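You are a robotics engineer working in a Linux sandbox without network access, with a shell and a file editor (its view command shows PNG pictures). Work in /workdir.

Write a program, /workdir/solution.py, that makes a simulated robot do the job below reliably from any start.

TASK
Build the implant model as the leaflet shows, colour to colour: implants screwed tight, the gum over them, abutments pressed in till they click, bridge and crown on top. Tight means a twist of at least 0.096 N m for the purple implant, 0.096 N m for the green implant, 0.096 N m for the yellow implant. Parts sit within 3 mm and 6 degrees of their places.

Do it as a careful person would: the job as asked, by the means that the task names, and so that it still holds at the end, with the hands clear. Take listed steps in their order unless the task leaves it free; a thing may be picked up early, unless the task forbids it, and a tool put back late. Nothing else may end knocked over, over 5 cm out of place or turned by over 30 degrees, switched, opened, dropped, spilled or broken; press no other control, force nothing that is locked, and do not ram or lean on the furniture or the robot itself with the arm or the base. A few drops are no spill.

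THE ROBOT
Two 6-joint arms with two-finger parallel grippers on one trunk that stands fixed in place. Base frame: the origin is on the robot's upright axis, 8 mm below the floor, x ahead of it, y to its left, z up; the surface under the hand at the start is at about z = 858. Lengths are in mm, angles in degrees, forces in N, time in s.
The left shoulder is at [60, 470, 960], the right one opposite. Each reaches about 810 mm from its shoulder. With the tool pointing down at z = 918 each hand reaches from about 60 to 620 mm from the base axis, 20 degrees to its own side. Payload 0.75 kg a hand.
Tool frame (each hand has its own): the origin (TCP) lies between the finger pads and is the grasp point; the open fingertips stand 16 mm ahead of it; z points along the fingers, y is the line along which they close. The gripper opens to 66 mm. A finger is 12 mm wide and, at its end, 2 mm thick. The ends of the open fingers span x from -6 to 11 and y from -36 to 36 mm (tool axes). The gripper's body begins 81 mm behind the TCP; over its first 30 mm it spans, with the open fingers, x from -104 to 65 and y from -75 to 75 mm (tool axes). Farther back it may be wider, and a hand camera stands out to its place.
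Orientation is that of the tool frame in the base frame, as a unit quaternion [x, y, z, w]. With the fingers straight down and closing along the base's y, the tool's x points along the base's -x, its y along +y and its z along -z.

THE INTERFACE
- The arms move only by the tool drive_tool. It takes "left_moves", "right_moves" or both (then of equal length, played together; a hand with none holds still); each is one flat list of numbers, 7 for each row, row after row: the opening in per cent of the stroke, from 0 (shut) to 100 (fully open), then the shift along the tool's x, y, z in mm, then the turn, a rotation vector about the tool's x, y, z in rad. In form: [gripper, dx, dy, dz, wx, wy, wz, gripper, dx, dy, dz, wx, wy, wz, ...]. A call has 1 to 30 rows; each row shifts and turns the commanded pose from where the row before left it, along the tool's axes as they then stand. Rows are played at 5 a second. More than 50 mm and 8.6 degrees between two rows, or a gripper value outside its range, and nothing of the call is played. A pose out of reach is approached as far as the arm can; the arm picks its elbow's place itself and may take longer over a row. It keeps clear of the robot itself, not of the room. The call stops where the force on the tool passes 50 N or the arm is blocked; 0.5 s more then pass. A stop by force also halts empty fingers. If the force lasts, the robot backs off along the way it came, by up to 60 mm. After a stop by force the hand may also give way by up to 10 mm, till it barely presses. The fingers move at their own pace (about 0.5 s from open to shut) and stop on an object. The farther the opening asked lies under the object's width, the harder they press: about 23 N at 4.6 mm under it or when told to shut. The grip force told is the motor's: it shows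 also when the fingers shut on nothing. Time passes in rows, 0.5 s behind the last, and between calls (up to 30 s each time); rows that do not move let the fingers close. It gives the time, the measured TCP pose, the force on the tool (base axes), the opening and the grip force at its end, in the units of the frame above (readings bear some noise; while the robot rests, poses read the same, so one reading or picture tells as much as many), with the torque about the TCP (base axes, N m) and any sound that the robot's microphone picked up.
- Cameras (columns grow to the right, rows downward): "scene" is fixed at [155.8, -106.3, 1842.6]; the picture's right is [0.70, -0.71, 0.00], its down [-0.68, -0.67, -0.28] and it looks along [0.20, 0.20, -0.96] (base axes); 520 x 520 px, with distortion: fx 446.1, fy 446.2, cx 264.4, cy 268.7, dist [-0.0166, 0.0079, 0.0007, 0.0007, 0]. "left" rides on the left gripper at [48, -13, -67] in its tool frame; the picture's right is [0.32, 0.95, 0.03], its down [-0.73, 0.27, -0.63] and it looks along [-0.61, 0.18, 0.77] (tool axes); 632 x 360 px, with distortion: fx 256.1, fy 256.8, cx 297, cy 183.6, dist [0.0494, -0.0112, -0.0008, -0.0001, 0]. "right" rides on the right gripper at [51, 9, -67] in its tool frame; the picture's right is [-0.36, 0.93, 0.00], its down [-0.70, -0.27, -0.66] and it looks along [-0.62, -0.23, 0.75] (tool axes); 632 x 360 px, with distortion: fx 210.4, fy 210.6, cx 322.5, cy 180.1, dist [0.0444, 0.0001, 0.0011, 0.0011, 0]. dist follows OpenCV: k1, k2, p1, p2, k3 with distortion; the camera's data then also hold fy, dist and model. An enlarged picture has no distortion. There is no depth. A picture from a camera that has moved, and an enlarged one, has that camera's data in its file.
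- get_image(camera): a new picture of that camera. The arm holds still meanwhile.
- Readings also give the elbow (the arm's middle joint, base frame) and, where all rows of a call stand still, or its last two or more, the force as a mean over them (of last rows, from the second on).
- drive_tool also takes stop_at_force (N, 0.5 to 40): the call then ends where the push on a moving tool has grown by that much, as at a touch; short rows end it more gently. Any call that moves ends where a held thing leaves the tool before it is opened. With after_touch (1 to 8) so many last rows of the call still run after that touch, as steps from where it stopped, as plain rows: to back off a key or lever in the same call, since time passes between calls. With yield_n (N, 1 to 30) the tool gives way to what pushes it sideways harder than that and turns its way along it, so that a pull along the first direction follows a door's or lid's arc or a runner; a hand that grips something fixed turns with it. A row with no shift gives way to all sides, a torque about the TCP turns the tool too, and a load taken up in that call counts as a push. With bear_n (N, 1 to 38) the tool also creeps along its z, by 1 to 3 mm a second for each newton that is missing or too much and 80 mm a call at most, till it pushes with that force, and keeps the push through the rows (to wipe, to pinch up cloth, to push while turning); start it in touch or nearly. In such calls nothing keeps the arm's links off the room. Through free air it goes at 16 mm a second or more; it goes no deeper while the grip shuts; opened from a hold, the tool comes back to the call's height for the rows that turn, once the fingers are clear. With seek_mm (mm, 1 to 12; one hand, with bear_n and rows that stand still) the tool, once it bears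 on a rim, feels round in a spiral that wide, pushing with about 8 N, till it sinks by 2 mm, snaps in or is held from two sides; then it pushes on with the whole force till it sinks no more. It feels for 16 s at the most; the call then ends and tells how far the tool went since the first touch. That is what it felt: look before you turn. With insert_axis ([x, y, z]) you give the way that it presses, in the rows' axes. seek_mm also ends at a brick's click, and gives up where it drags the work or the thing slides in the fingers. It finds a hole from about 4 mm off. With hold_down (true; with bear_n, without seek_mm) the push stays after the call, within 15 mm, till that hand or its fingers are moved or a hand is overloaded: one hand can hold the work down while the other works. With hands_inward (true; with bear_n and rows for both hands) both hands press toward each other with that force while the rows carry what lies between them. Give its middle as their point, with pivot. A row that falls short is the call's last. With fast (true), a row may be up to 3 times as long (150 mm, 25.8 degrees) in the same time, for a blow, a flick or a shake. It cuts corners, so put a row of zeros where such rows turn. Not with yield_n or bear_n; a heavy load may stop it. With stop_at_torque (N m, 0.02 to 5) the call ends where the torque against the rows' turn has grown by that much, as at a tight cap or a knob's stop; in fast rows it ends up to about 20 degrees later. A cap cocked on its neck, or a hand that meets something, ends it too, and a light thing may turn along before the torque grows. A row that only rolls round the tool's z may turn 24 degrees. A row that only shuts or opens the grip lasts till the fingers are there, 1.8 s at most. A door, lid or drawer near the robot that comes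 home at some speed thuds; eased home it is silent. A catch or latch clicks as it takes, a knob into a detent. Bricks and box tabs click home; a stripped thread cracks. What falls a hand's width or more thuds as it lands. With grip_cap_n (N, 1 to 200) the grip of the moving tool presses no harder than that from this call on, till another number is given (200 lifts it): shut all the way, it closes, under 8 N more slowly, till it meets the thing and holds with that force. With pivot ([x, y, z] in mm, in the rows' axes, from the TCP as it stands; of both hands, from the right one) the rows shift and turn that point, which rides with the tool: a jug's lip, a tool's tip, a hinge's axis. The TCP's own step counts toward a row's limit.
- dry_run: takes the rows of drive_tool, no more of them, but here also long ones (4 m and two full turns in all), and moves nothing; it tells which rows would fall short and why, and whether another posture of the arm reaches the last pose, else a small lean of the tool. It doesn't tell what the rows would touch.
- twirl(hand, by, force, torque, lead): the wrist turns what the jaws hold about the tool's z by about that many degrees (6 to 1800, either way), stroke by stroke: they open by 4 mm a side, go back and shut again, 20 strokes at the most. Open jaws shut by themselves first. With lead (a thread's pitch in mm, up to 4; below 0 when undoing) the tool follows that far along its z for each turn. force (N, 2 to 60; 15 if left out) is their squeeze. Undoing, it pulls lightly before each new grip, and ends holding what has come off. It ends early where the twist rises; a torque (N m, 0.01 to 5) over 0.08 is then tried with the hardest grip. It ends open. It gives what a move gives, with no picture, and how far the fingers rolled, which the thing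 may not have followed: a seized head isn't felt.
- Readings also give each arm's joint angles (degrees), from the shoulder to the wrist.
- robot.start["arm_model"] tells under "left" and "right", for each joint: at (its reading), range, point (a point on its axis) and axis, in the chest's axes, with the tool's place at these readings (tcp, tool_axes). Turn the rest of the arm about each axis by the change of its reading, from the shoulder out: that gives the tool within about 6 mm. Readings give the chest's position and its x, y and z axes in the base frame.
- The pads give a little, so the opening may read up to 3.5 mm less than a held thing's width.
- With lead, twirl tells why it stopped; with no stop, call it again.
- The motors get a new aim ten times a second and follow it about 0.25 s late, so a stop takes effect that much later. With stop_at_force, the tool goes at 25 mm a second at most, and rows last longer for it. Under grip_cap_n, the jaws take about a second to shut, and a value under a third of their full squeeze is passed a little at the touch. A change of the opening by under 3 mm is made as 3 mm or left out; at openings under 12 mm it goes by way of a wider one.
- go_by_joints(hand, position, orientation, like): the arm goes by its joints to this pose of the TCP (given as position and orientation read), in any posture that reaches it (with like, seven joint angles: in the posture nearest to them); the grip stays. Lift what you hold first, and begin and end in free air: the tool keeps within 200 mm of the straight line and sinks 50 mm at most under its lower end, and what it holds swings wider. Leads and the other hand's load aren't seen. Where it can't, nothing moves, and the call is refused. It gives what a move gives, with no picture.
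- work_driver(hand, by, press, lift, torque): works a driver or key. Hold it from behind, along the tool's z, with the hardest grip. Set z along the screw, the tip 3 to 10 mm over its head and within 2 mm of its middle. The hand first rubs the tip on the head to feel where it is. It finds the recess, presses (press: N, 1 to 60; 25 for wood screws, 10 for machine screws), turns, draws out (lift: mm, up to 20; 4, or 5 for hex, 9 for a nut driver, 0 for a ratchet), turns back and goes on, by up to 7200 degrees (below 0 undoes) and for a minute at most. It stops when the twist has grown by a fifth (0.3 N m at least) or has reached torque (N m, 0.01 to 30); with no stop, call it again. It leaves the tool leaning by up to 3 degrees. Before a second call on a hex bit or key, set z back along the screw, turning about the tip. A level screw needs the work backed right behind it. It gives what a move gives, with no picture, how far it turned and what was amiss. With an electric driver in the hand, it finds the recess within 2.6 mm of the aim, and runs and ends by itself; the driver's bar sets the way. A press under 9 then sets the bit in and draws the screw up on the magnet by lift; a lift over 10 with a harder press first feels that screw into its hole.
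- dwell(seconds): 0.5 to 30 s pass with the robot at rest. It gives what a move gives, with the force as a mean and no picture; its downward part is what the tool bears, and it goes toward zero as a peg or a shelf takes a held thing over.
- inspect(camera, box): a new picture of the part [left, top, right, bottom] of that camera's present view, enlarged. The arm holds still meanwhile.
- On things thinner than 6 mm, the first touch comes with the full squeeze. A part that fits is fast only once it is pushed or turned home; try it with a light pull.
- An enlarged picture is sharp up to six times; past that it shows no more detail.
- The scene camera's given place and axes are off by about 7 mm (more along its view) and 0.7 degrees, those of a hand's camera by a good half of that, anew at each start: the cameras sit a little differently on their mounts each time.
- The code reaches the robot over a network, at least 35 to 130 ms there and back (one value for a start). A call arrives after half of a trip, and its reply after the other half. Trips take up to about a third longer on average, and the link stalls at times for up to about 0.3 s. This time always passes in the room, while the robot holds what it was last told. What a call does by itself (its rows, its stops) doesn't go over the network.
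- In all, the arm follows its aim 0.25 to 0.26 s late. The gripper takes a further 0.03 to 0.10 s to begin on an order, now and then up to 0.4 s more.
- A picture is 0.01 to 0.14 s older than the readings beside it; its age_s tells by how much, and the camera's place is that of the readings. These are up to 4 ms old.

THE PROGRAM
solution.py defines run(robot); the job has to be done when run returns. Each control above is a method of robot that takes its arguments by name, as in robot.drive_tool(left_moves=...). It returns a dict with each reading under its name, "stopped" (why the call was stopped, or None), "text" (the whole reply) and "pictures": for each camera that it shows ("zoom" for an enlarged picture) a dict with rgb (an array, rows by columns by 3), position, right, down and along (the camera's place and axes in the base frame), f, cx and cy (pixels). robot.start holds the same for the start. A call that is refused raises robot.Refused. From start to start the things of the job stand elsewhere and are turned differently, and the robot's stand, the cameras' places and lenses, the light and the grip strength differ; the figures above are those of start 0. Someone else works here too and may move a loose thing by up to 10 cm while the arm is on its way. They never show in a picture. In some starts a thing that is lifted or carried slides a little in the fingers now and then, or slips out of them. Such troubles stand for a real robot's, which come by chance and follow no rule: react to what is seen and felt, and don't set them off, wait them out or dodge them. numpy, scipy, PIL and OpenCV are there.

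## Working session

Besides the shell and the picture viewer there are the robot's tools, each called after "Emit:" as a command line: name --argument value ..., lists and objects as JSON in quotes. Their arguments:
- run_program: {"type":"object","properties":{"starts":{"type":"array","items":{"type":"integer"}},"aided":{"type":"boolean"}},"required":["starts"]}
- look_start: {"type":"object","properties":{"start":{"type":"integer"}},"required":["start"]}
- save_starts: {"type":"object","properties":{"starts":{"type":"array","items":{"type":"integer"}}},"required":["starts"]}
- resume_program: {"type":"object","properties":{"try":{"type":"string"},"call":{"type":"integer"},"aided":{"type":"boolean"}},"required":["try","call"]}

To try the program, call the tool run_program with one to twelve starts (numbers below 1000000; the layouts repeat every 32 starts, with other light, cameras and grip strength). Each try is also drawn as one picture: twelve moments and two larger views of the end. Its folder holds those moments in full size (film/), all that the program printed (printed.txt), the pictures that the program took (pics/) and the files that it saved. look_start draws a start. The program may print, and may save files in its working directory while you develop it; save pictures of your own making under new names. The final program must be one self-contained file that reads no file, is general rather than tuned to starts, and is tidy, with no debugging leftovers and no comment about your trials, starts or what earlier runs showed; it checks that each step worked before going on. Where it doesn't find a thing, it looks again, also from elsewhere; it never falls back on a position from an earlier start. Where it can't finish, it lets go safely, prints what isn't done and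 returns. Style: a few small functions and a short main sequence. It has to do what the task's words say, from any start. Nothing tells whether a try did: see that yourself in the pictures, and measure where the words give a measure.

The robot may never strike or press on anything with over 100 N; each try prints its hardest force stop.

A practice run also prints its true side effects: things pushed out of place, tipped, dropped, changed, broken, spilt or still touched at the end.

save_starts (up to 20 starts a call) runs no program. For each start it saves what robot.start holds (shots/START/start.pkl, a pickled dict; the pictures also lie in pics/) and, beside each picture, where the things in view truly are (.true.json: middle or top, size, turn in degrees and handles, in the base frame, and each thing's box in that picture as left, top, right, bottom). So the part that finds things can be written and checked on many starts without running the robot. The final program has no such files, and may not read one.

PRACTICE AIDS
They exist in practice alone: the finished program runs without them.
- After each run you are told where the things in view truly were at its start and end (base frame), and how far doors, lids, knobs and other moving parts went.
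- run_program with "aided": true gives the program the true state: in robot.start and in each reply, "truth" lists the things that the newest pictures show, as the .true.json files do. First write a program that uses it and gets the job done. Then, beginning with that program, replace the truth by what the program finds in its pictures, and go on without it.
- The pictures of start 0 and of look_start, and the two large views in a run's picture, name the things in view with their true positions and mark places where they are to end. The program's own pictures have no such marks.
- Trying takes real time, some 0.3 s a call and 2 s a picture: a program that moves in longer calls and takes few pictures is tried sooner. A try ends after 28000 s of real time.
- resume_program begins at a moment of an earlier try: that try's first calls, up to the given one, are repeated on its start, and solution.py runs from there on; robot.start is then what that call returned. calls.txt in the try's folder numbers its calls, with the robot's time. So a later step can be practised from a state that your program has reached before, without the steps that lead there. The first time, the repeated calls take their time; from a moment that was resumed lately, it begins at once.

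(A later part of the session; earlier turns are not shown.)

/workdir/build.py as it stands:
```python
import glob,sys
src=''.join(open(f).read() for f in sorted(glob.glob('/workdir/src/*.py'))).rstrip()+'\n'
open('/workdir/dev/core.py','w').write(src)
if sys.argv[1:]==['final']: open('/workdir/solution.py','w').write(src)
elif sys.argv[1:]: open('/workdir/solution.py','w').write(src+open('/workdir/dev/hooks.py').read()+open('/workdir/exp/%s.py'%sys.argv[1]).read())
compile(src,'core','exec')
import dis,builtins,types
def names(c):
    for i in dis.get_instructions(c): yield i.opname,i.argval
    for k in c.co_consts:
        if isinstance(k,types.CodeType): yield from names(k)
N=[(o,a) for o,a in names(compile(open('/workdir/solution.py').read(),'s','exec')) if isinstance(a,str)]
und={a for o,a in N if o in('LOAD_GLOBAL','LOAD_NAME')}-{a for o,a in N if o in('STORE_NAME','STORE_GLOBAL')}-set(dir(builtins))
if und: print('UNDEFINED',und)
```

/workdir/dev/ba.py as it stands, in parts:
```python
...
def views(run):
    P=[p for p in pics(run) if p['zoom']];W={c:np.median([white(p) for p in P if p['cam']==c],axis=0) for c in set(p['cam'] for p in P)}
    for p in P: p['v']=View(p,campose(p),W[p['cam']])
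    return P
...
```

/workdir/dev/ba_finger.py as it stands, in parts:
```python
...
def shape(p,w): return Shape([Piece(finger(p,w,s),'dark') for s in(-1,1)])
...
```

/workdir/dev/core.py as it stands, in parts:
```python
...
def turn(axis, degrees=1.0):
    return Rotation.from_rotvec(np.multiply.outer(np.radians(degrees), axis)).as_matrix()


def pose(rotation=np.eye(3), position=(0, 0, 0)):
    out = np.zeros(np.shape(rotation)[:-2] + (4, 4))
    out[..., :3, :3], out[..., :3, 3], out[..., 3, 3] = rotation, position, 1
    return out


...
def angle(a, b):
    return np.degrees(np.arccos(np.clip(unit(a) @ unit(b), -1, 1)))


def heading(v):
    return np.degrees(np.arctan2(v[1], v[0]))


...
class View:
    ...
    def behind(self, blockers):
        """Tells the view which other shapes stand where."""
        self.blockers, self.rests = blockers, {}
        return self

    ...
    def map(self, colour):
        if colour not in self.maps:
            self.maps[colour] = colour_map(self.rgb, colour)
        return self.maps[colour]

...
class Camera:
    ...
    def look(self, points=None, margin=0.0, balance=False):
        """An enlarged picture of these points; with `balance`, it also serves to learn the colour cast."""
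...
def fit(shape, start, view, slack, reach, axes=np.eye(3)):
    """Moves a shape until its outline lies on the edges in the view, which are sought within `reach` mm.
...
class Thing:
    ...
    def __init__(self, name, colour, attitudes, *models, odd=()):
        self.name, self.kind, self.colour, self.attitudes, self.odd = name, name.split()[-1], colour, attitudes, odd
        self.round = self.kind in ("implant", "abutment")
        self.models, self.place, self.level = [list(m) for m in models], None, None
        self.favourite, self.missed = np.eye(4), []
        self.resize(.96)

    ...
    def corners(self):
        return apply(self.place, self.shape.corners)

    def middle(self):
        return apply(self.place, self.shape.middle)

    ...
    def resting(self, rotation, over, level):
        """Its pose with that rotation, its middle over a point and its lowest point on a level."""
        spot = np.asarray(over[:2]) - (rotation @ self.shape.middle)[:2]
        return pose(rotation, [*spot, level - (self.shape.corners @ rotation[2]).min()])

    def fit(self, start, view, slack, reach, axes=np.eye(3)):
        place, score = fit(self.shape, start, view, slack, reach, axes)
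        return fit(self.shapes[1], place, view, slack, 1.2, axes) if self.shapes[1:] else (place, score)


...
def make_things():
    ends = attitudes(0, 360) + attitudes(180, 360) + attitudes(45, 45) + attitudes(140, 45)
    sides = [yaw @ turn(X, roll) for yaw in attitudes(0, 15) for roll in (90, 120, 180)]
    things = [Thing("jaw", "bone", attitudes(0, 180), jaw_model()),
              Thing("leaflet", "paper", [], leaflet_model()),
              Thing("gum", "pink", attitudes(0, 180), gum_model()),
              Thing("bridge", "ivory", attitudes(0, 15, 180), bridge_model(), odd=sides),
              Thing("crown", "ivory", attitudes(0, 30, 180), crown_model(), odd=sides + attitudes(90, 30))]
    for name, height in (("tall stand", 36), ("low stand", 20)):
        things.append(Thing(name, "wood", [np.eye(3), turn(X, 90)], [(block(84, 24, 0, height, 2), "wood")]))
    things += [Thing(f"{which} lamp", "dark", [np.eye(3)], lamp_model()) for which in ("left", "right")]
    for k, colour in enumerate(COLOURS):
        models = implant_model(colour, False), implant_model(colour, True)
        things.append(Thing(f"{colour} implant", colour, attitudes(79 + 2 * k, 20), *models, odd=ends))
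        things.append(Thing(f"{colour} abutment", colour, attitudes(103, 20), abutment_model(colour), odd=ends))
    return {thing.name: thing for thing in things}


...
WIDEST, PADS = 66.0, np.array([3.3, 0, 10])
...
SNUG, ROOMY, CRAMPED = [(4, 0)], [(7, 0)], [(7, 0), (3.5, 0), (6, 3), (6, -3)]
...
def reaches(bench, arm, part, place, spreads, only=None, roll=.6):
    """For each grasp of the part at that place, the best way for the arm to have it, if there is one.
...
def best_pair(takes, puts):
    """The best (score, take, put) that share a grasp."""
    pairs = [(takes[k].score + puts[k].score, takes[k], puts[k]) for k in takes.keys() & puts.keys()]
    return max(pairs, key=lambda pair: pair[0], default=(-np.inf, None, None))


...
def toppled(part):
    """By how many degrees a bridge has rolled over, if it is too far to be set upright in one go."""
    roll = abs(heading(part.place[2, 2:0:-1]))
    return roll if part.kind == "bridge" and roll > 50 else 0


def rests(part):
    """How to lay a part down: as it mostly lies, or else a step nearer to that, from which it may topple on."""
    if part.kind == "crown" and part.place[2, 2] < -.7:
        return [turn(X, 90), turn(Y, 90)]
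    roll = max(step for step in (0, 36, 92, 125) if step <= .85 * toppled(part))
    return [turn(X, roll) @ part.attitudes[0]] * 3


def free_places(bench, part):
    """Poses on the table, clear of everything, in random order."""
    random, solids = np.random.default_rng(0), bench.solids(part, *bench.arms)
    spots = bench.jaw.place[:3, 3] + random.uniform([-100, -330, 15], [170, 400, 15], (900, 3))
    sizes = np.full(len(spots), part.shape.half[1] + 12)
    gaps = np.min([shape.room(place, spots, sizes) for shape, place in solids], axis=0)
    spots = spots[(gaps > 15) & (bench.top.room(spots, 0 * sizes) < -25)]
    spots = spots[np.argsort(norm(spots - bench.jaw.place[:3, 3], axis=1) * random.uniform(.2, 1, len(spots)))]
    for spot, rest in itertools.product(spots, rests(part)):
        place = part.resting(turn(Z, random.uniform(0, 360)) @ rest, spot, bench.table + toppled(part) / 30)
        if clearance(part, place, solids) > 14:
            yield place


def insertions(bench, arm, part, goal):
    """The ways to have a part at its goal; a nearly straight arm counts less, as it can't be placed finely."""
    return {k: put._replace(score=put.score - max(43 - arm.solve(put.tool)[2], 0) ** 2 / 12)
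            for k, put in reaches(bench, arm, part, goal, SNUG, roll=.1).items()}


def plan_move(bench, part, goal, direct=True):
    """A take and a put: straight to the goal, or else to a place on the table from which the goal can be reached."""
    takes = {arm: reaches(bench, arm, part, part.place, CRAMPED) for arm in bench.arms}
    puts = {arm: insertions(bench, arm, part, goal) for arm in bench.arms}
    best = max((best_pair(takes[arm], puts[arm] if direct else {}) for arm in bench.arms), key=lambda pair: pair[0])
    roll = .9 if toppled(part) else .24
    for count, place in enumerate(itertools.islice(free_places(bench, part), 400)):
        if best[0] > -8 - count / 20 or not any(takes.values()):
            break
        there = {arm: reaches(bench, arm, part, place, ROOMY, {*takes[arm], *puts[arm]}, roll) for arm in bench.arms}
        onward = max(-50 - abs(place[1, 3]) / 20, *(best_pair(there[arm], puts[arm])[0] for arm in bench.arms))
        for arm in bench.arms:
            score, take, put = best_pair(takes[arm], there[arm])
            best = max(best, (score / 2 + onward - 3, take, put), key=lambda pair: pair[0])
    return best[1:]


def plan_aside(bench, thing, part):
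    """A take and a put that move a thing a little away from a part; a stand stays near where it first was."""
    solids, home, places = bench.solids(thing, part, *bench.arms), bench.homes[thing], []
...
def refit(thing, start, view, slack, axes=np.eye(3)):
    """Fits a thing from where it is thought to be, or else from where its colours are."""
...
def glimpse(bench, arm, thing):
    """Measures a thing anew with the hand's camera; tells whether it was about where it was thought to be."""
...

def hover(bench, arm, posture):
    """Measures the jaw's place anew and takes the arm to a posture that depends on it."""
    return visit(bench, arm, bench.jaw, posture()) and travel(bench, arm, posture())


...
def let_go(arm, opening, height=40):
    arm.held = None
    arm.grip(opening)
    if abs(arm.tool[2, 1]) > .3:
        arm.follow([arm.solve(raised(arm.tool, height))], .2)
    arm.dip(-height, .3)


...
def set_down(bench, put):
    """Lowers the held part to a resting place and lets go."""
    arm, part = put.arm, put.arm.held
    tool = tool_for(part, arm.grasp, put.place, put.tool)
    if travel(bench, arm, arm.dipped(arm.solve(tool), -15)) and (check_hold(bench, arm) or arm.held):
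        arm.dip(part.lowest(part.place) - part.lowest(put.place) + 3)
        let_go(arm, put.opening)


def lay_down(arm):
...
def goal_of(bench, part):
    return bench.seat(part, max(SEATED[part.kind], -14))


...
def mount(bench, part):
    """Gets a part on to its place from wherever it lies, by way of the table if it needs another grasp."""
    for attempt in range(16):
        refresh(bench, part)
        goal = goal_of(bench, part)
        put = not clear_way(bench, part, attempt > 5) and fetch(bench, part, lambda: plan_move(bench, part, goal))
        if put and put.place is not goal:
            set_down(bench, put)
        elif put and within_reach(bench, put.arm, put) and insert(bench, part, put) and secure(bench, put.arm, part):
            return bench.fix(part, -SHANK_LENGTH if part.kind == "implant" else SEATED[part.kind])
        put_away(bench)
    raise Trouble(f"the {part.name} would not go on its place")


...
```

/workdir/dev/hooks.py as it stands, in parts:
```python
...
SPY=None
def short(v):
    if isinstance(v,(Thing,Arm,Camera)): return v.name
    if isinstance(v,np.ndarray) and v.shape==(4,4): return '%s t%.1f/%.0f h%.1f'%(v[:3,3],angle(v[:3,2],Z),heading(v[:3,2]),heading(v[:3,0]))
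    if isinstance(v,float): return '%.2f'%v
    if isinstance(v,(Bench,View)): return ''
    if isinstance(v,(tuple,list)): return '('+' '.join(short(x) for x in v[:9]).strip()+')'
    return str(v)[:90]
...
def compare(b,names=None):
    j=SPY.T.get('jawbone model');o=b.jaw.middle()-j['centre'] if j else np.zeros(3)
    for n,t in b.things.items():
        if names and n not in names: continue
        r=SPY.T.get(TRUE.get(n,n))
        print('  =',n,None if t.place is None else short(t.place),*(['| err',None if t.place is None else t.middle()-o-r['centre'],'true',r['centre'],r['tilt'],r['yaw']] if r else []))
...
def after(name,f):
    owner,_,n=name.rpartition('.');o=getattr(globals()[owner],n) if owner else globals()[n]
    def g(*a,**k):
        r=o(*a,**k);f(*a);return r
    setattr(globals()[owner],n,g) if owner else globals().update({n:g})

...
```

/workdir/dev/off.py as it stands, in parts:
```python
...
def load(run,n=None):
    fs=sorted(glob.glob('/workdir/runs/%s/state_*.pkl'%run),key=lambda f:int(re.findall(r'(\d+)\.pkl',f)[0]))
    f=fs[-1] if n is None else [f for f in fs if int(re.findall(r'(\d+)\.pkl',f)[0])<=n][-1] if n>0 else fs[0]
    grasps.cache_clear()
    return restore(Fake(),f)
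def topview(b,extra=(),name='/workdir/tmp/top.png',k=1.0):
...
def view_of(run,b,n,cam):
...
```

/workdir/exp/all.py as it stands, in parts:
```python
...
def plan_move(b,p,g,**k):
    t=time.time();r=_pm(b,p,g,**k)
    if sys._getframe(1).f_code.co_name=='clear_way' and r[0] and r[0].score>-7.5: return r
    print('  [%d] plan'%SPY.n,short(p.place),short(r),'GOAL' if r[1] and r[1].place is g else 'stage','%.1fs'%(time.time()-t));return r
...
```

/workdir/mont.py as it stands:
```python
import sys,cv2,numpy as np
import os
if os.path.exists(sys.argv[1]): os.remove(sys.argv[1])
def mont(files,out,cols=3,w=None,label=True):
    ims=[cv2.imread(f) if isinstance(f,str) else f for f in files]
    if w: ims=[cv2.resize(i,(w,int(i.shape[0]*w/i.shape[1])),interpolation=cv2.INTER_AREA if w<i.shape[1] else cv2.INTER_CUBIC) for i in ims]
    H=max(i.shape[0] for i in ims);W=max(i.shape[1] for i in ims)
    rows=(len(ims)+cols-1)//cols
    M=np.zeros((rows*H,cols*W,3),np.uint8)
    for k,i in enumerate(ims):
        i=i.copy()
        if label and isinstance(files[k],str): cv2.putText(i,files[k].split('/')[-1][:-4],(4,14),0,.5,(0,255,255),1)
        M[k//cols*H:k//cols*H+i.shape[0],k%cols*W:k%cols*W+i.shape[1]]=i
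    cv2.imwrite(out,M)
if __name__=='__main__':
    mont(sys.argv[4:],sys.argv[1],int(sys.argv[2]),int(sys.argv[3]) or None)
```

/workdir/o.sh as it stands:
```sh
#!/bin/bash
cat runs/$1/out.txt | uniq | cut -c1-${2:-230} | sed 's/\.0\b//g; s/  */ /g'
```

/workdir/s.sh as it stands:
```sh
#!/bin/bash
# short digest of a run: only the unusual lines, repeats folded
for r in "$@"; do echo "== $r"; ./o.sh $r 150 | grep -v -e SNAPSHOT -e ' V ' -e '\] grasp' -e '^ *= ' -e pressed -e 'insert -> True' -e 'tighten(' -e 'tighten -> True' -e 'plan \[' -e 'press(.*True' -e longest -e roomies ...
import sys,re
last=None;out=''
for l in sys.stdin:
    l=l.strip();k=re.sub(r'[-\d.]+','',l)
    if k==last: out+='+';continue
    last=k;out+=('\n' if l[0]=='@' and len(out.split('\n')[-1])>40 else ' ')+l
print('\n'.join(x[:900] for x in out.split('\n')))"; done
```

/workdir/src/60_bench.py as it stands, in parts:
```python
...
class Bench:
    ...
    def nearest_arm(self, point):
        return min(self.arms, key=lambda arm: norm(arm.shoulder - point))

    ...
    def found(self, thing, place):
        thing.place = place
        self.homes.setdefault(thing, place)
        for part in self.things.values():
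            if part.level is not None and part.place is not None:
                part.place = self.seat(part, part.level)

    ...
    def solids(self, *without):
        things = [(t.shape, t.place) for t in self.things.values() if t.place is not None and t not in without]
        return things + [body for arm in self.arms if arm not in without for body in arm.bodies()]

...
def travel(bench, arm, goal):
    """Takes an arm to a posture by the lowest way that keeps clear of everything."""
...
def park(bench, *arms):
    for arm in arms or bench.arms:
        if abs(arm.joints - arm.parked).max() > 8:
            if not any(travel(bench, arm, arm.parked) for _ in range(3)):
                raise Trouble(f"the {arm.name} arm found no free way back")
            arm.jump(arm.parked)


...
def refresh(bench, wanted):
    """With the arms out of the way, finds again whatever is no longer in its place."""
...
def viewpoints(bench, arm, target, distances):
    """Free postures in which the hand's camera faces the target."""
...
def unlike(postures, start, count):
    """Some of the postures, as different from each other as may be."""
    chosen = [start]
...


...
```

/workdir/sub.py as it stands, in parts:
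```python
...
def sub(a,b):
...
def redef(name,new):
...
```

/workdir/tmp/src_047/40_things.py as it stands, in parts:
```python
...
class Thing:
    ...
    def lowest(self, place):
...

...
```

```bash
cd /workdir; ./s.sh 048_start144 048_start132 048_start164 048_start176 | cut -c1-700; ./o.sh 048_start176 190 | sed -n '/mount(crown)/,$p' | head -50
```

```text
== 048_start144
 @93yi sits [ -0.2 -0.8 -18.5] t0.3/27 h25.5
@245pi [251] plan_aside(tall))+++ sits [ -0.3 -1.2 -18. ] t1.2/81 h-112
@422gi sits [ -0.3 1.1 -19.2] t0.9/-64 h80
@562gum sits [-0.3 -0.4 0. ] t0.3/18 h-0.2
@588ya @627pa @685ga @718bridge sits [ 0.8 0.1 15.8] t1.1/60 h0.2
@748crown sits [ 1.1 1.2 15.8] t1/38 h0.6 VERDICT OK False real 1527.2736432552338
== 048_start132
 @86yi sits [ -1. 0. -15.6] t0.3/88 h113.2
@279pi [284] plan_aside(tall))+ sits [ -1.1 0.4 -16.5] t0.6/92 h97.3
@489gi [504] descend(left)! [506] take_up(greeni)! sits [ 0.1 -0.4 -16.3] t0.7/92 h103.3
@711gum sits [ 0.7 0.5 -1. ] t0.4/113 h-0.6
@741ya [757] hold 0.77 [ 0. -0. -0. -0. 28. -0.]
@800pa @853ga @908bridge sits [-0.7 -0.2 16.7] t0.5/102 h-179.9
@939crown sits [ 0.5 0.2 16.6] t1.4/13 h0 VERDICT OK False real 1840.4299972057343
== 048_start164
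 @83yi sits [ -0.4 -0.1 -16.4] t0.4/75 h118.8
@273pi [278] plan_aside(tall))+ sits [ 0.6 0.4 -16. ] t0.7/121 h103
@498gi sits [ 0.4 -0.1 -15.4] t0.5/-104 h98.6
@686gum sits [ 1.3 -0.2 -0.6] t0.5/107 h-0.1
@713ya @773pa @827ga @864bridge sits [-0.2 -0.3 17. ] t0.3/155 h-179.9
@893crown sits [-0.3 0. 16.6] t1.2/20 h-179.8 VERDICT OK False real 1779.3283035755157
== 048_start176
 [87] search(gum scene ())! @102yi [108] search(gum scene ())! [113] sweep(gum) -> True sits [ -0.3 -0.2 -18.2] t0.5/-31 h-27.2
@254pi [274] hold 0.81 [ -1. 1. 2. 1. -21. 0.] [289] press(left purplei 6 6)!+++++++ sits [ -4.5 -2.2 -13.8] t2.6/59 h84.1
@468gi sits [ -0.2 0. -17.9] t0.4/22 h89 @612gum [619] search(greena scene ())! sits [ 0.8 -0.3 0. ] t0.2/112 h0
@645ya [651] search(purplea scene ())! [651] search(greena scene ())!
@674pa [680] search(purplea scene ())! [680] search(greena scene ())! [683] sweep(purplea) -> True [683] plan_aside(greena)) [686] plan_aside(greena)>+ [707] search(purplea scene ())! [710] sweep(purplea) -> True
@732ga @787bridge [802] take_up(bridge)! sits [-0.5 -1.1 15.4] t1.3/64 h-0.1
@838crown [853] hold 0.1 [0. 0. 0. 0. 0. 0.] [855] travel(left [ -54. 36.2 50.7 -6.8 82.6 -127.8])! insert! [953] hold 0.83 [ -2. 1. 2. -0. -19. -0.] mount RAISED Trouble('the crown would not go on its place') Stopped: the crown would not go on its place. Not done: crown. VERDICT ['crown'] False real 2871.4822800159454
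[838 1404s] mount(crown)
 = crown [455.8 364.5 847.3] t0.1/-113 h-127.5 | err [-4.4 0.3 -7.1] true [465, 366, 861] 0 -122
SNAPSHOT 843
 [843] plan [455.8 364.5 847.3] t0.1/-113 h-127.5 (<-0.1 left [458. 368. 868.] t10 o49 w35> <-0.9 left [372. 2. 938.] t10 o43 w35>) GOAL 0.7s
 [845] plan [460.3 364.6 848.6] t0.1/-128 h-123.5 (<1.9 left [463. 368. 869.] t10 o49 w35> <-0.9 left [372. 2. 938.] t10 o43 w35>) GOAL 0.8s
 [853 1428s] check_hold(left) -> False
 [853] grasp [ 0.7 0.2 20.7] t170.2/-3 h0 35.7
 [853] hold 0.1 [0. 0. 0. 0. 0. 0.]
 [853 1428s] insert(crown <-0.9 left [372. 2. 938.] t10 o43 w35>)
 <854 drive_tool> stopped in row 1 (left hand): the held thing left the tool; the commanded pose is now the measured one 
 [855 1431s] travel(left [ -54. 36.2 50.7 -6.8 82.6 -127.8]) -> False
 [858 1437s] check_hold(left) -> False
 [858] grasp [ 0.7 0.2 20.7] t170.2/-3 h0 0
 insert -> False
 = crown [454.5 276.8 864.9] t91.3/-172 h39.2 | err [-0.8 -5.9 -5.7] true [445, 281, 863] 83 -81
SNAPSHOT 866
 [866] plan [454.5 276.8 864.9] t91.3/-172 h39.2 (<-2.1 left [437. 274. 871.] t51 o49 w35> <-2 left [372. 5. 934.] t39 o43 w35>) GOAL 0.5s
 [868] plan [439.2 294.4 866.2] t93.5/-79 h9.3 (<-10.2 left [440. 276. 871.] t57 o49 w35> <-4.6 left [319. 175. 865.] t40 o49 w35>) stage 2.9s
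 [870] plan [438.9 288.3 867.9] t94.7/-78 h11.2 (<-4.5 left [441. 270. 873.] t56 o49 w35> <-4.6 left [319. 175. 865.] t40 o49 w35>) stage 1.2s
 [877] grasp [-6.3 0.3 18.9] t141.9/-1 h-89.8 37.4
 [877 1469s] set_down(<-4.6 left [319. 175. 865.] t40 o49 w35>)
 [879] grasp [-6.3 0.3 18.7] t140.6/-0 h-89.8 37.4
 = crown [304.1 177.9 866.9] t95.6/-48 h40.2 | err [-0.3 -0.1 -2.9] true [320, 167, 861] 161 42
SNAPSHOT 941
 [941] plan [304.1 177.9 866.9] t95.6/-48 h40.2 (None None) stage 16.1s
 [941] plan [304.1 177.9 866.9] t95.6/-48 h40.2 (None None) stage 16.6s
 [943] plan [303.6 177.2 868.6] t95.7/-51 h37 (<-38.9 left [316. 159. 868.] t45 o47 w35> <-13.5 left [361. 192. 869.] t51 o49 w35>) stage 14.7s
 [945] plan [307. 176.4 865.7] t85/-55 h37 (<-11.5 left [319. 159. 870.] t35 o49 w35> <-13.5 left [397. 239. 869.] t51 o49 w35>) stage 5.0s
 [953] grasp [10.7 4.2 20.8] t146.2/-158 h95.9 35.7
 [953] hold 0.83 [ -2. 1. 2. -0. -19. -0.]
 [953 1637s] set_down(<-13.5 left [397. 239. 869.] t51 o49 w35>)
 [955] grasp [10.4 4.2 21.3] t146/-158 h95.8 35.7
 = crown [381.5 250.1 864.7] t90.5/-53 h37 | err [-2. -3. -5.7] true [398, 241, 863] 91 38
SNAPSHOT 964
 [964] plan [381.5 250.1 864.7] t90.5/-53 h37 (None None) stage 16.9s
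 [964] plan [381.5 250.1 864.7] t90.5/-53 h37 (None None) stage 15.7s
 [966] plan [381.2 253.1 866.5] t90.5/-56 h34 (None None) stage 16.8s
 = crown [381.2 253.1 866.5] t90.5/-56 h34 | err [-2.9 -0.4 -4. ] true [398, 241, 863] 91 38
SNAPSHOT 969
 [969] plan [381.2 253.1 866.5] t90.5/-56 h34 (None None) stage 17.0s
 [969] plan [381.2 253.1 866.5] t90.5/-56 h34 (None None) stage 16.5s
 [971] plan [380.3 253.2 867.5] t90.5/-57 h33.1 (None None) stage 15.9s
 = crown [380.3 253.2 867.5] t90.5/-57 h33.1 | err [-4.1 -0.5 -3. ] true [398, 241, 863] 91 38
SNAPSHOT 974
 [974] plan [380.3 253.2 867.5] t90.5/-57 h33.1 (None None) stage 16.2s
 [974] plan [380.3 253.2 867.5] t90.5/-57 h33.1 (None None) stage 16.6s
 [976] plan [379.5 253.2 868.4] t90.5/-58 h32.2 (None None) stage 16.3s
 = crown [379.5 253.2 868.4] t90.5/-58 h32.2 | err [-5. -0.6 -2.1] true [398, 241, 863] 91 38
SNAPSHOT 979
 [979] plan [379.5 253.2 868.4] t90.5/-58 h32.2 (None None) stage 16.7s
```

```bash
cd /workdir; grep -n "def tooth" -B1 -A22 src/40_things.py; ./o.sh 048_start176 190 | sed -n '/mount(crown)/,$p' | tail -22 | head -12; awk '$1>=879 && $1<=940' runs/048_start176/moves.txt | cut -c1-150 | head; sed -n '880,941p' runs/048_start176/calls.txt | awk '{print $4}' | uniq -c; cd dev; python -u - <<'EOF'
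from off import *
b=load('048_start176',969);p=b.things['crown'];g=goal_of(b,p)
print(p.place,p.shape.half,p.lowest(p.place)-b.table)
for a in b.arms:
    t=reaches(b,a,p,p.place,CRAMPED);u=insertions(b,a,p,g)
    print(a.name,len(t),len(u),len(t.keys()&u.keys()),sorted([round(r.score,1) for r in t.values()])[::-1][:8])
topview(b)
EOF
```

```text
41-
42:def tooth(rings, squareness, cusps, x=0):
43-    """Two halves with the groove between them. Each ring: height, half length, half width and waviness."""
44-    for side in (0, 180):
45-        a = np.radians(np.linspace(-99, 99, 23) + side + 90 * (cusps == 2))
46-        r = (abs(np.cos(a)) ** squareness + abs(np.sin(a)) ** squareness) ** (-1 / squareness)
47-        yield np.vstack([np.c_[x + half_x * r * np.cos(a), half_y * r * np.sin(a), z - wave * np.cos(cusps * a)]
48-                         for z, half_x, half_y, wave in rings]), "ivory"
49-
50-
51-def crown_model():
52-    yield from tooth([(0, 12.5, 13.1, 0), (5, 16.1, 18.4, 0), (12, 17.5, 18.4, 0), (19, 18.3, 18.1, 0),
53-                      (25.5, 18.2, 17.2, 1.1), (30.3, 16.5, 14.9, 2.8)], 2.6, 2)
54-
55-
56-def bridge_model():
57-    for x in (-42, 0, 42):
58-        yield from tooth([(0, 17, 16.6, 0), (5, 19.1, 18.9, 0), (12, 20.3, 18.9, 0), (19, 21.3, 18.5, 0),
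59-                          (24.5, 20.4, 17.3, 1.5), (28.1, 16.7, 14.6, 4.6)], 3.2, 4, x)
60-
61-
62-def leaflet_model():
63-    yield [(x, y + d, z) for x in (-203, 203) for y, z in ((-93, 1), (51, 256)) for d in (0, .5)], "paper"
64-    yield [(x, y, z) for x in (-200, 200) for y, z in ((-88, 0), (53, 250), (94, 0))], None
SNAPSHOT 1023
 [1023] plan [379.3 252.9 868.5] t91/-57 h32.6 (None None) stage 15.6s
 [1023] plan [379.3 252.9 868.5] t91/-57 h32.6 (None None) stage 15.5s
 [1025] plan [378.9 252.9 868.8] t91/-58 h32.3 (None None) stage 16.4s
 = crown [378.9 252.9 868.8] t91/-58 h32.3 | err [-5.7 -0.9 -1.8] true [398, 241, 863] 91 38
SNAPSHOT 1028
 [1028] plan [378.9 252.9 868.8] t91/-58 h32.3 (None None) stage 15.9s
 [1028] plan [378.9 252.9 868.8] t91/-58 h32.3 (None None) stage 17.4s
 [1030] plan [378.5 252.9 869.2] t91/-58 h32.3 (None None) stage 16.8s
 mount RAISED Trouble('the crown would not go on its place')
Stopped: the crown would not go on its place. Not done: crown.
 V gum [ 0.3 -1. -0.1] 0 0
880 follow dip l [323.5, 176.1, 864.5] [ 30.7  20.1 110.8  42.7  60.5  58.4] 37.2 F [-4.2, 3.8, 12.1] [0.11, -0.09, 0.03]
881 grip let_go l [323.5, 176.0, 864.5] [ 30.7  20.1 110.8  42.8  60.5  58.4] 49.1 F [-2.8, 0.3, -0.9] [0.03, -0.11, 0.04]
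882 follow dip l [330.1, 172.7, 903.9] [ 30.7  14.1 110.7  42.5  60.7  58.5] 49.1 F [1.3, -2.4, -6.9] [-0.09, -0.23, 0.24]
883 follow travel l [89.9, 172.1, 1073.8] [ 85.4 -12.  100.6  -1.7  90.5   1.4] 49.1 F [0.0, -1.9, -5.5] [-0.33, 0.03, 0.03]
884 park refresh l [89.9, 172.1, 1073.9] [ 85.4 -12.  100.6  -1.7  90.5   1.2] 49.1 F [-1.3, 1.0, -4.2] [-0.22, -0.08, 0.02]
      4 drive_tool
      1 go_by_joints
     57 inspect
[[  0.8  -0.    0.6 381.2]
 [  0.6  -0.   -0.8 253.1]
 [  0.    1.   -0.  866.5]
 [  0.    0.    0.    1. ]] [17.2 17.3 15.6] 1.734122153183307
left 98 26 0 [np.float64(-5.3), np.float64(-5.3), np.float64(-5.3), np.float64(-5.3), np.float64(-5.3), np.float64(-5.3), np.float64(-5.4), np.float64(-5.4)]
right 0 16 0 []
```

```bash
cd /workdir; R=runs/048_start176/fits; python mont.py tmp/m.png 3 420 $R/0866_crown.jpg $R/0868_crown.jpg $R/0870_crown.jpg $R/0877_crown.jpg $R/0879_crown.jpg $R/0943_crown.jpg $R/0945_crown.jpg $R/0953_crown.jpg $R/0966_crown.jpg; grep -h "left the tool" -B3 runs/0[34]*/out.txt | grep -o "insert([a-z ]*\|set_down" | awk '{print $NF}' | sed 's/insert(//' | sort | uniq -c; ls -d runs/03[4-9]* runs/04* | wc -l
```

```text
      1 abutment
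      1 bridge
      1 crown
      1 implant
      1 set_down
71
```

View /workdir/tmp/m.png

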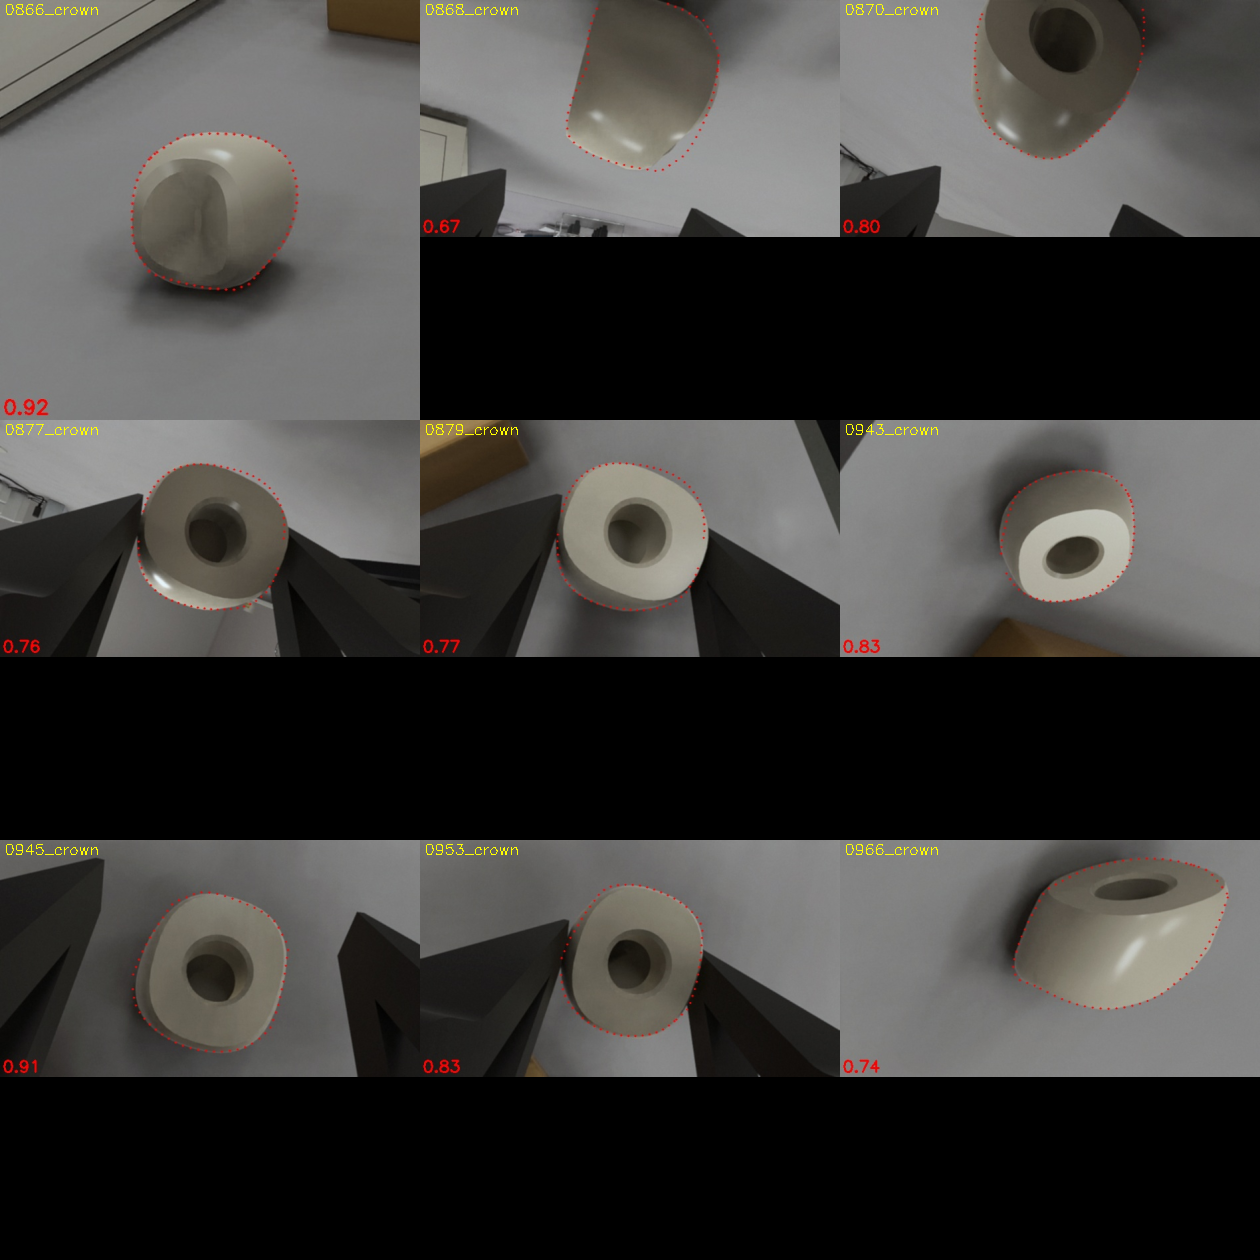

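```bash
cd /workdir/dev; cat > exam.py <<'EOF'
from off import *
run='048_start176'
for n,vs in ((866,[(866,'scene'),(868,'left'),(870,'left')]),(941,[(943,'left'),(945,'left')]),(969,[(964,'scene'),(966,'left')])):
    b=load(run,n);p=b.things['crown'];views=[]
    for k,c in vs:
        v=view_of(run,b,k,c);views.append(v.behind(b.solids(p)))
        if c!='scene': p.place=refit(p,p.place,v,[5,5,3,10,10,10])[0]
    t=time.time()
    def match(place):
        for v in views*2: place=p.fit(place,v,[3,3,3,4,4,4],4)[0]
        return place,np.mean([p.fit(place,v,[2,2,2,.3,.3,.3],3)[1] for v in views])
    R=[match(pose(turn(Z,heading(p.place[:,0]))@r,p.middle())@pose(position=-p.shape.middle)) for r in p.attitudes+p.odd]
    R.sort(key=lambda r:-r[1]);print(n,'%.0fs'%(time.time()-t));shown=[]
    for pl,s in R:
        if all(angle(pl[:3,2],q[:3,2])>30 or 30<angle(pl[:3,0],q[:3,0])<150 for q in shown) and len(shown)<4: shown.append(pl);print('  %.2f'%s,short(pl),'x up %.2f'%pl[2,0],'low %.1f'%(p.lowest(pl)-b.table))
EOF
python exam.py
```

```text
866 11s
  0.85 [444.3 261.  865.3] t84.7/99 h93.7 x up -1.00 low 2.5
  0.70 [441.2 291.  868.5] t94.3/-88 h116.7 x up -1.00 low 2.3
  0.67 [427.2 271.9 869. ] t94.2/7 h158.5 x up -1.00 low 2.9
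  0.66 [441.9 290.  867.7] t97.0/-88 h2.1 x up -0.02 low 1.3
941 8s
  0.68 [314.1 162.6 881.2] t176.5/50 h37.6 x up 0.06 low 2.6
  0.68 [326.1 154.4 864.7] t85.7/140 h-130.8 x up -0.10 low 0.4
  0.68 [315.6 165.2 852. ] t5.0/-130 h35.6 x up 0.08 low 3.6
  0.65 [301.9 172.9 873. ] t114.8/-36 h52.7 x up 0.06 low -0.2
969 7s
  0.87 [380.  253.  868.2] t90.9/-57 h33.0 x up -0.01 low 3.4
  0.82 [387.7 240.5 882.7] t176.0/16 h33.6 x up 0.07 low 4.0
  0.72 [389.6 240.1 851.5] t3.3/69 h35.9 x up -0.05 low 3.4
  0.62 [401.9 230.5 865.9] t89.7/137 h-132.9 x up 0.05 low 1.2
```

```bash
cd /workdir; python - <<'EOF'
from sub import *
sub('''def hover(bench, arm, posture):''','''def examine(bench, teeth):
    """Finds from several views at once how teeth lie, as their outline is much the same from any one side."""
    def match(rotation):
        place = pose(rotation, teeth.middle()) @ pose(position=-teeth.shape.middle)
        for view in 2 * views:
            place = teeth.fit(place, view, [3, 3, 3, 6, 6, 6], 4)[0]
        return place, sum(teeth.fit(place, view, [2, 2, 2, .3, .3, .3], 3)[1] for view in views)

    arm = bench.nearest_arm(teeth.middle())
    arm.opening, views = WIDEST, []
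    for joints in unlike(viewpoints(bench, arm, teeth.middle(), (150, 260)), arm.joints, 6):
        if travel(bench, arm, joints) and glimpse(bench, arm, teeth):
            views.append(arm.camera.look(teeth.corners(), 15).behind(bench.solids(teeth)))
    if views[1:]:
        rotations = [teeth.place[:3, :3], *teeth.attitudes, *teeth.odd]
        teeth.place = max(map(match, rotations), key=lambda found: found[1])[0]
    park(bench, arm)


def hover(bench, arm, posture):''')
sub('''        refresh(bench, part)
        goal = goal_of''','''        refresh(bench, part)
        if part.colour == "ivory" and (attempt or part.place[2, 2] < .9):
            examine(bench, part)
        goal = goal_of''')
sub('''    if part.kind == "crown" and part.place[2, 2] < -.7:
        return [turn(X, 90), turn(Y, 90)]''','''    if part.kind == "crown" and part.place[2, 2] < .7:
        return [np.eye(3), turn(X, 90), turn(Y, 90)]''')
sub('''        onward = max(-50 - abs(place[1, 3]) / 20, *(best_pair(there[arm], puts[arm])[0] for arm in bench.arms))
''','''        handier = -50 - abs(place[1, 3]) / 20 - 8 * place[0, 2]
        onward = max(handier, *(best_pair(there[arm], puts[arm])[0] for arm in bench.arms))
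''')
sub("for roll in (90, 120, 180)]","for roll in (90, 120, 160, 180)]")
EOF
cat >> exp/all.py <<'EOF'
after('examine',lambda b,p:(print('  [%d] examined'%SPY.n),compare(b,[p.name])))
EOF
python build.py all; cat exp/chaos_tail.py; cd dev; python -u - <<'EOF'
from off import *
b=load('048_start176',969);p=b.things['crown'];g=goal_of(b,p)
def chain(place):
    p.place=place;out=[]
    for k in range(5):
        t,u=plan_move(b,p,g)
        if not t: out.append('NONE');break
        out.append('%s %.0f/%.0f %s'%(t.arm.name[0],t.score,u.score,'GOAL' if u.place is g else '%s t%.0f x%.0f'%(u.place[:2,3].round(),angle(u.place[:3,2],Z),u.place[2,0])))
        if u.place is g: break
        p.place=u.place
    print(short(place),'|',' > '.join(out))
m=p.middle()
chain(p.place)
for r in (turn(X,160),turn(Z,90)@turn(X,160),turn(Y,90),turn(Z,-45)@turn(Y,90),turn(Z,90)@turn(X,90)): chain(p.resting(r,m,b.table))
EOF
```

```text
DROPPED={};RNG=None;CHANCE=dict(implant=.3,abutment=.45,gum=.9,bridge=.9,crown=.9)
_ga=Spy.__getattr__
def ga(s,name):
    f=_ga(s,name)
    if name!='drive_tool': return f
    def g(**k):
        global RNG
        key=[n for n in k if n.endswith('_moves')][0];arm=B.arms[key[0]=='r'];rows=np.reshape(k[key],(-1,7))
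        if RNG is None: RNG=np.random.default_rng(int(abs(s.start['left_position'][0])*10)+SEED)
        if arm.held and arm.held.kind!='stand' and len(rows)>6 and arm.held not in DROPPED and sys._getframe(3).f_code.co_name=='travel' and RNG.random()<.7:
            DROPPED[arm.held]=1
            if RNG.random()<CHANCE[arm.held.kind]:
                i=RNG.integers(0,min(len(rows)-2,22));rows[i:,0]=min(100,(arm.width+14)/.66);rows=np.vstack([rows,np.zeros((4,7))])[:30];rows[i+3:,0]=0
                print('  CHAOS drop',arm.held.name,SPY.n+1,sys._getframe(3).f_code.co_name,'row',i,'of',len(rows));k[key]=rows.ravel().tolist()
                return f(**k)
        return f(**k)
    return g
Spy.__getattr__=ga
GONE=[];_sw=sweep
def sweep(b,t): return t not in GONE and _sw(b,t)
_mount=mount
def mount(b,p):
    need={'abutment':[p.colour+' implant'],'bridge':['purple abutment','green abutment'],'crown':['yellow abutment']}.get(p.kind,[])
    if any(b.things[n].level is None for n in need): return print('SKIP',p.name)
    try: _mount(b,p)
    except Trouble as e:
        put_away(b)
        if 'not found' in str(e): p.place=None;GONE.append(p)
[381.2 253.1 866.5] t90.5/-56 h34.0 | l -11/-13 [489.  25.] t90 x0 > l -13/-13 [489.  25.] t90 x0 > l -13/-13 [489.  25.] t90 x0 > l -13/-13 [489.  25.] t90 x0 > l -13/-13 [489.  25.] t90 x0
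[390.  245.5 881.4] t160.0/-90 h0.0 | l -7/-3 [386. 225.] t90 x-1 > l -2/-2 GOAL
[384.6 240.2 881.4] t160.0/-0 h90.0 | l -5/-3 [386. 225.] t90 x-1 > l -2/-2 GOAL
[374.4 240.2 864.5] t90.0/0 h0.0 | l -2/-3 GOAL
[378.9 251.2 864.5] t90.0/-45 h-45.0 | l -3/-4 GOAL
[374.4 240.2 864.6] t90.0/-0 h90.0 | l -7/-5 [315. 170.] t0 x0 > l -0/-1 GOAL
```

```bash
cd /workdir; python - <<'EOF'
from sub import *
redef('plan_move','''def plan_move(bench, part, goal, direct=True):
    """A take and a put: straight to the goal, or else to a place on the table from which the goal can be reached.

    As a last resort, to a place where its top faces the robot, near the other arm if that one is needed."""
    takes = {arm: reaches(bench, arm, part, part.place, CRAMPED) for arm in bench.arms}
    puts = {arm: insertions(bench, arm, part, goal) for arm in bench.arms}
    best = max((best_pair(takes[arm], puts[arm] if direct else {}) for arm in bench.arms), key=lambda pair: pair[0])
    roll = .9 if toppled(part) else .24
    for count, place in enumerate(itertools.islice(free_places(bench, part), 400)):
        if best[0] > -8 - count / 20 or not any(takes.values()):
            break
        there = {arm: reaches(bench, arm, part, place, ROOMY, {*takes[arm], *puts[arm]}, roll) for arm in bench.arms}
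        onward = max(best_pair(there[arm], puts[arm])[0] for arm in bench.arms)
        for arm in bench.arms:
            score, take, put = best_pair(takes[arm], there[arm])
            resort = -50 - 8 * place[0, 2] - abs(place[1, 3]) / (80 if puts[arm] else 20)
            best = max(best, (score / 2 + max(onward, resort) - 3, take, put), key=lambda pair: pair[0])
    return best[1:]
''')
sub("random, solids = np.random.default_rng(0), bench.solids(part, *bench.arms)","random, solids = np.random.default_rng(part.moves), bench.solids(part, *bench.arms)")
sub("self.favourite, self.missed = np.eye(4), []","self.favourite, self.missed, self.moves = np.eye(4), [], 0")
sub('''        let_go(arm, put.opening)
''','''        let_go(arm, put.opening)
        part.moves += 1
''')
EOF
python build.py all; cd dev; cat > chain.py <<'EOF'
from off import *
from multiprocessing import Pool
def chain(a):
    run,n,name,seed=a
    b=load(run,n);p=b.things[name];g=goal_of(b,p);out=[];R=np.random.default_rng(seed)
    if seed:
        p.moves=seed;spot=next(free_places(b,p))
        p.place=p.resting(turn(Z,R.uniform(0,360))@[turn(X,90),turn(X,160),turn(Y,90),turn(X,90)][seed%4],spot[:3,3],b.table);p.moves=0
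    place=p.place
    for k in range(6):
        t,u=plan_move(b,p,g)
        if not t: out.append('NONE');break
        out.append('%s %.0f/%.0f %s'%(t.arm.name[0],t.score,u.score,'GOAL' if u.place is g else '%s t%.0f x%.0f'%(u.place[:2,3].round(),angle(u.place[:3,2],Z),u.place[2,0])))
        if u.place is g: break
        p.place=u.place;p.moves+=1
    return short(place)+' | '+' > '.join(out)
with Pool(3) as P: print(*P.map(chain,[('048_start176',969,'crown',s) for s in range(5)]+[('048_start164',None,'crown',s) for s in range(5,12)]),sep='\n')
EOF
OMP_NUM_THREADS=1 python chain.py
```

```text
[381.2 253.1 866.5] t90.5/-56 h34.0 | l -5/-5 [404. 213.] t90 x0 > l -5/-5 [473. 187.] t0 x0 > l -0/-1 GOAL
[ 430.4 -149.9  881.4] t160.0/94 h-175.7 | r -13/-18 [ 451. -161.] t90 x0 > r -5/-6 [489. -40.] t90 x0 > r -6/-5 [475. -80.] t90 x0 > r -5/-5 [ 480. -100.] t90 x0 > r -5/-5 [ 483. -117.] t90 x0 > r -13/-6 [ 496. -210.] t0 x0
[ 456.6 -152.2  864.5] t90.0/94 h94.2 | r -2/-2 [459. -54.] t90 x-1 > r -2/-5 GOAL
[446.6 -69.1 864.6] t90.0/-59 h30.8 | r -11/-14 [ 496. -224.] t0 x0 > r -0/-1 GOAL
[488.1 -12.9 864.6] t90.0/-110 h-20.5 | r -7/-5 [ 437. -122.] t0 x0 > r -0/-1 GOAL
[502.3  40.8 888.4] t160.0/-160 h-70.2 | l -5/-3 [405. 395.] t90 x-1 > l -2/-2 GOAL
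[517.   57.3 870.9] t90.0/-166 h-166.3 | NONE
[514.2 -40.7 871. ] t90.0/135 h-135.0 | NONE
[484.2  14.  871. ] t90.0/28 h117.7 | NONE
[507.6 136.7 888.4] t160.0/-137 h-46.7 | l -29/-3 [405. 395.] t90 x-1 > l -2/-2 GOAL
[496.9 142.1 870.9] t90.0/-16 h-15.8 | l -2/-2 [416. 322.] t90 x-1 > l -2/-2 GOAL
[487.8 -34.9 871. ] t90.0/-44 h46.3 | NONE
```

```bash
cd /workdir; (cat exp/all.py; sed -e 's/min(len(rows)-2,22)/min(len(rows)-2,9)/' -e 's/RNG.random()<.7:/True:/' exp/chaos_tail.py; echo "SEED=5;CHANCE=dict(implant=0,abutment=0,gum=0,bridge=.6,crown=1)") > exp/chaos.py; sed -i "s/sys._getframe(3).f_code.co_name=='travel'/any(x.name=='travel' for x in traceback.extract_stack())/" exp/chaos.py exp/chaos_tail.py; python build.py chaos; python -c "import solution"
```

```text
(no output)
```

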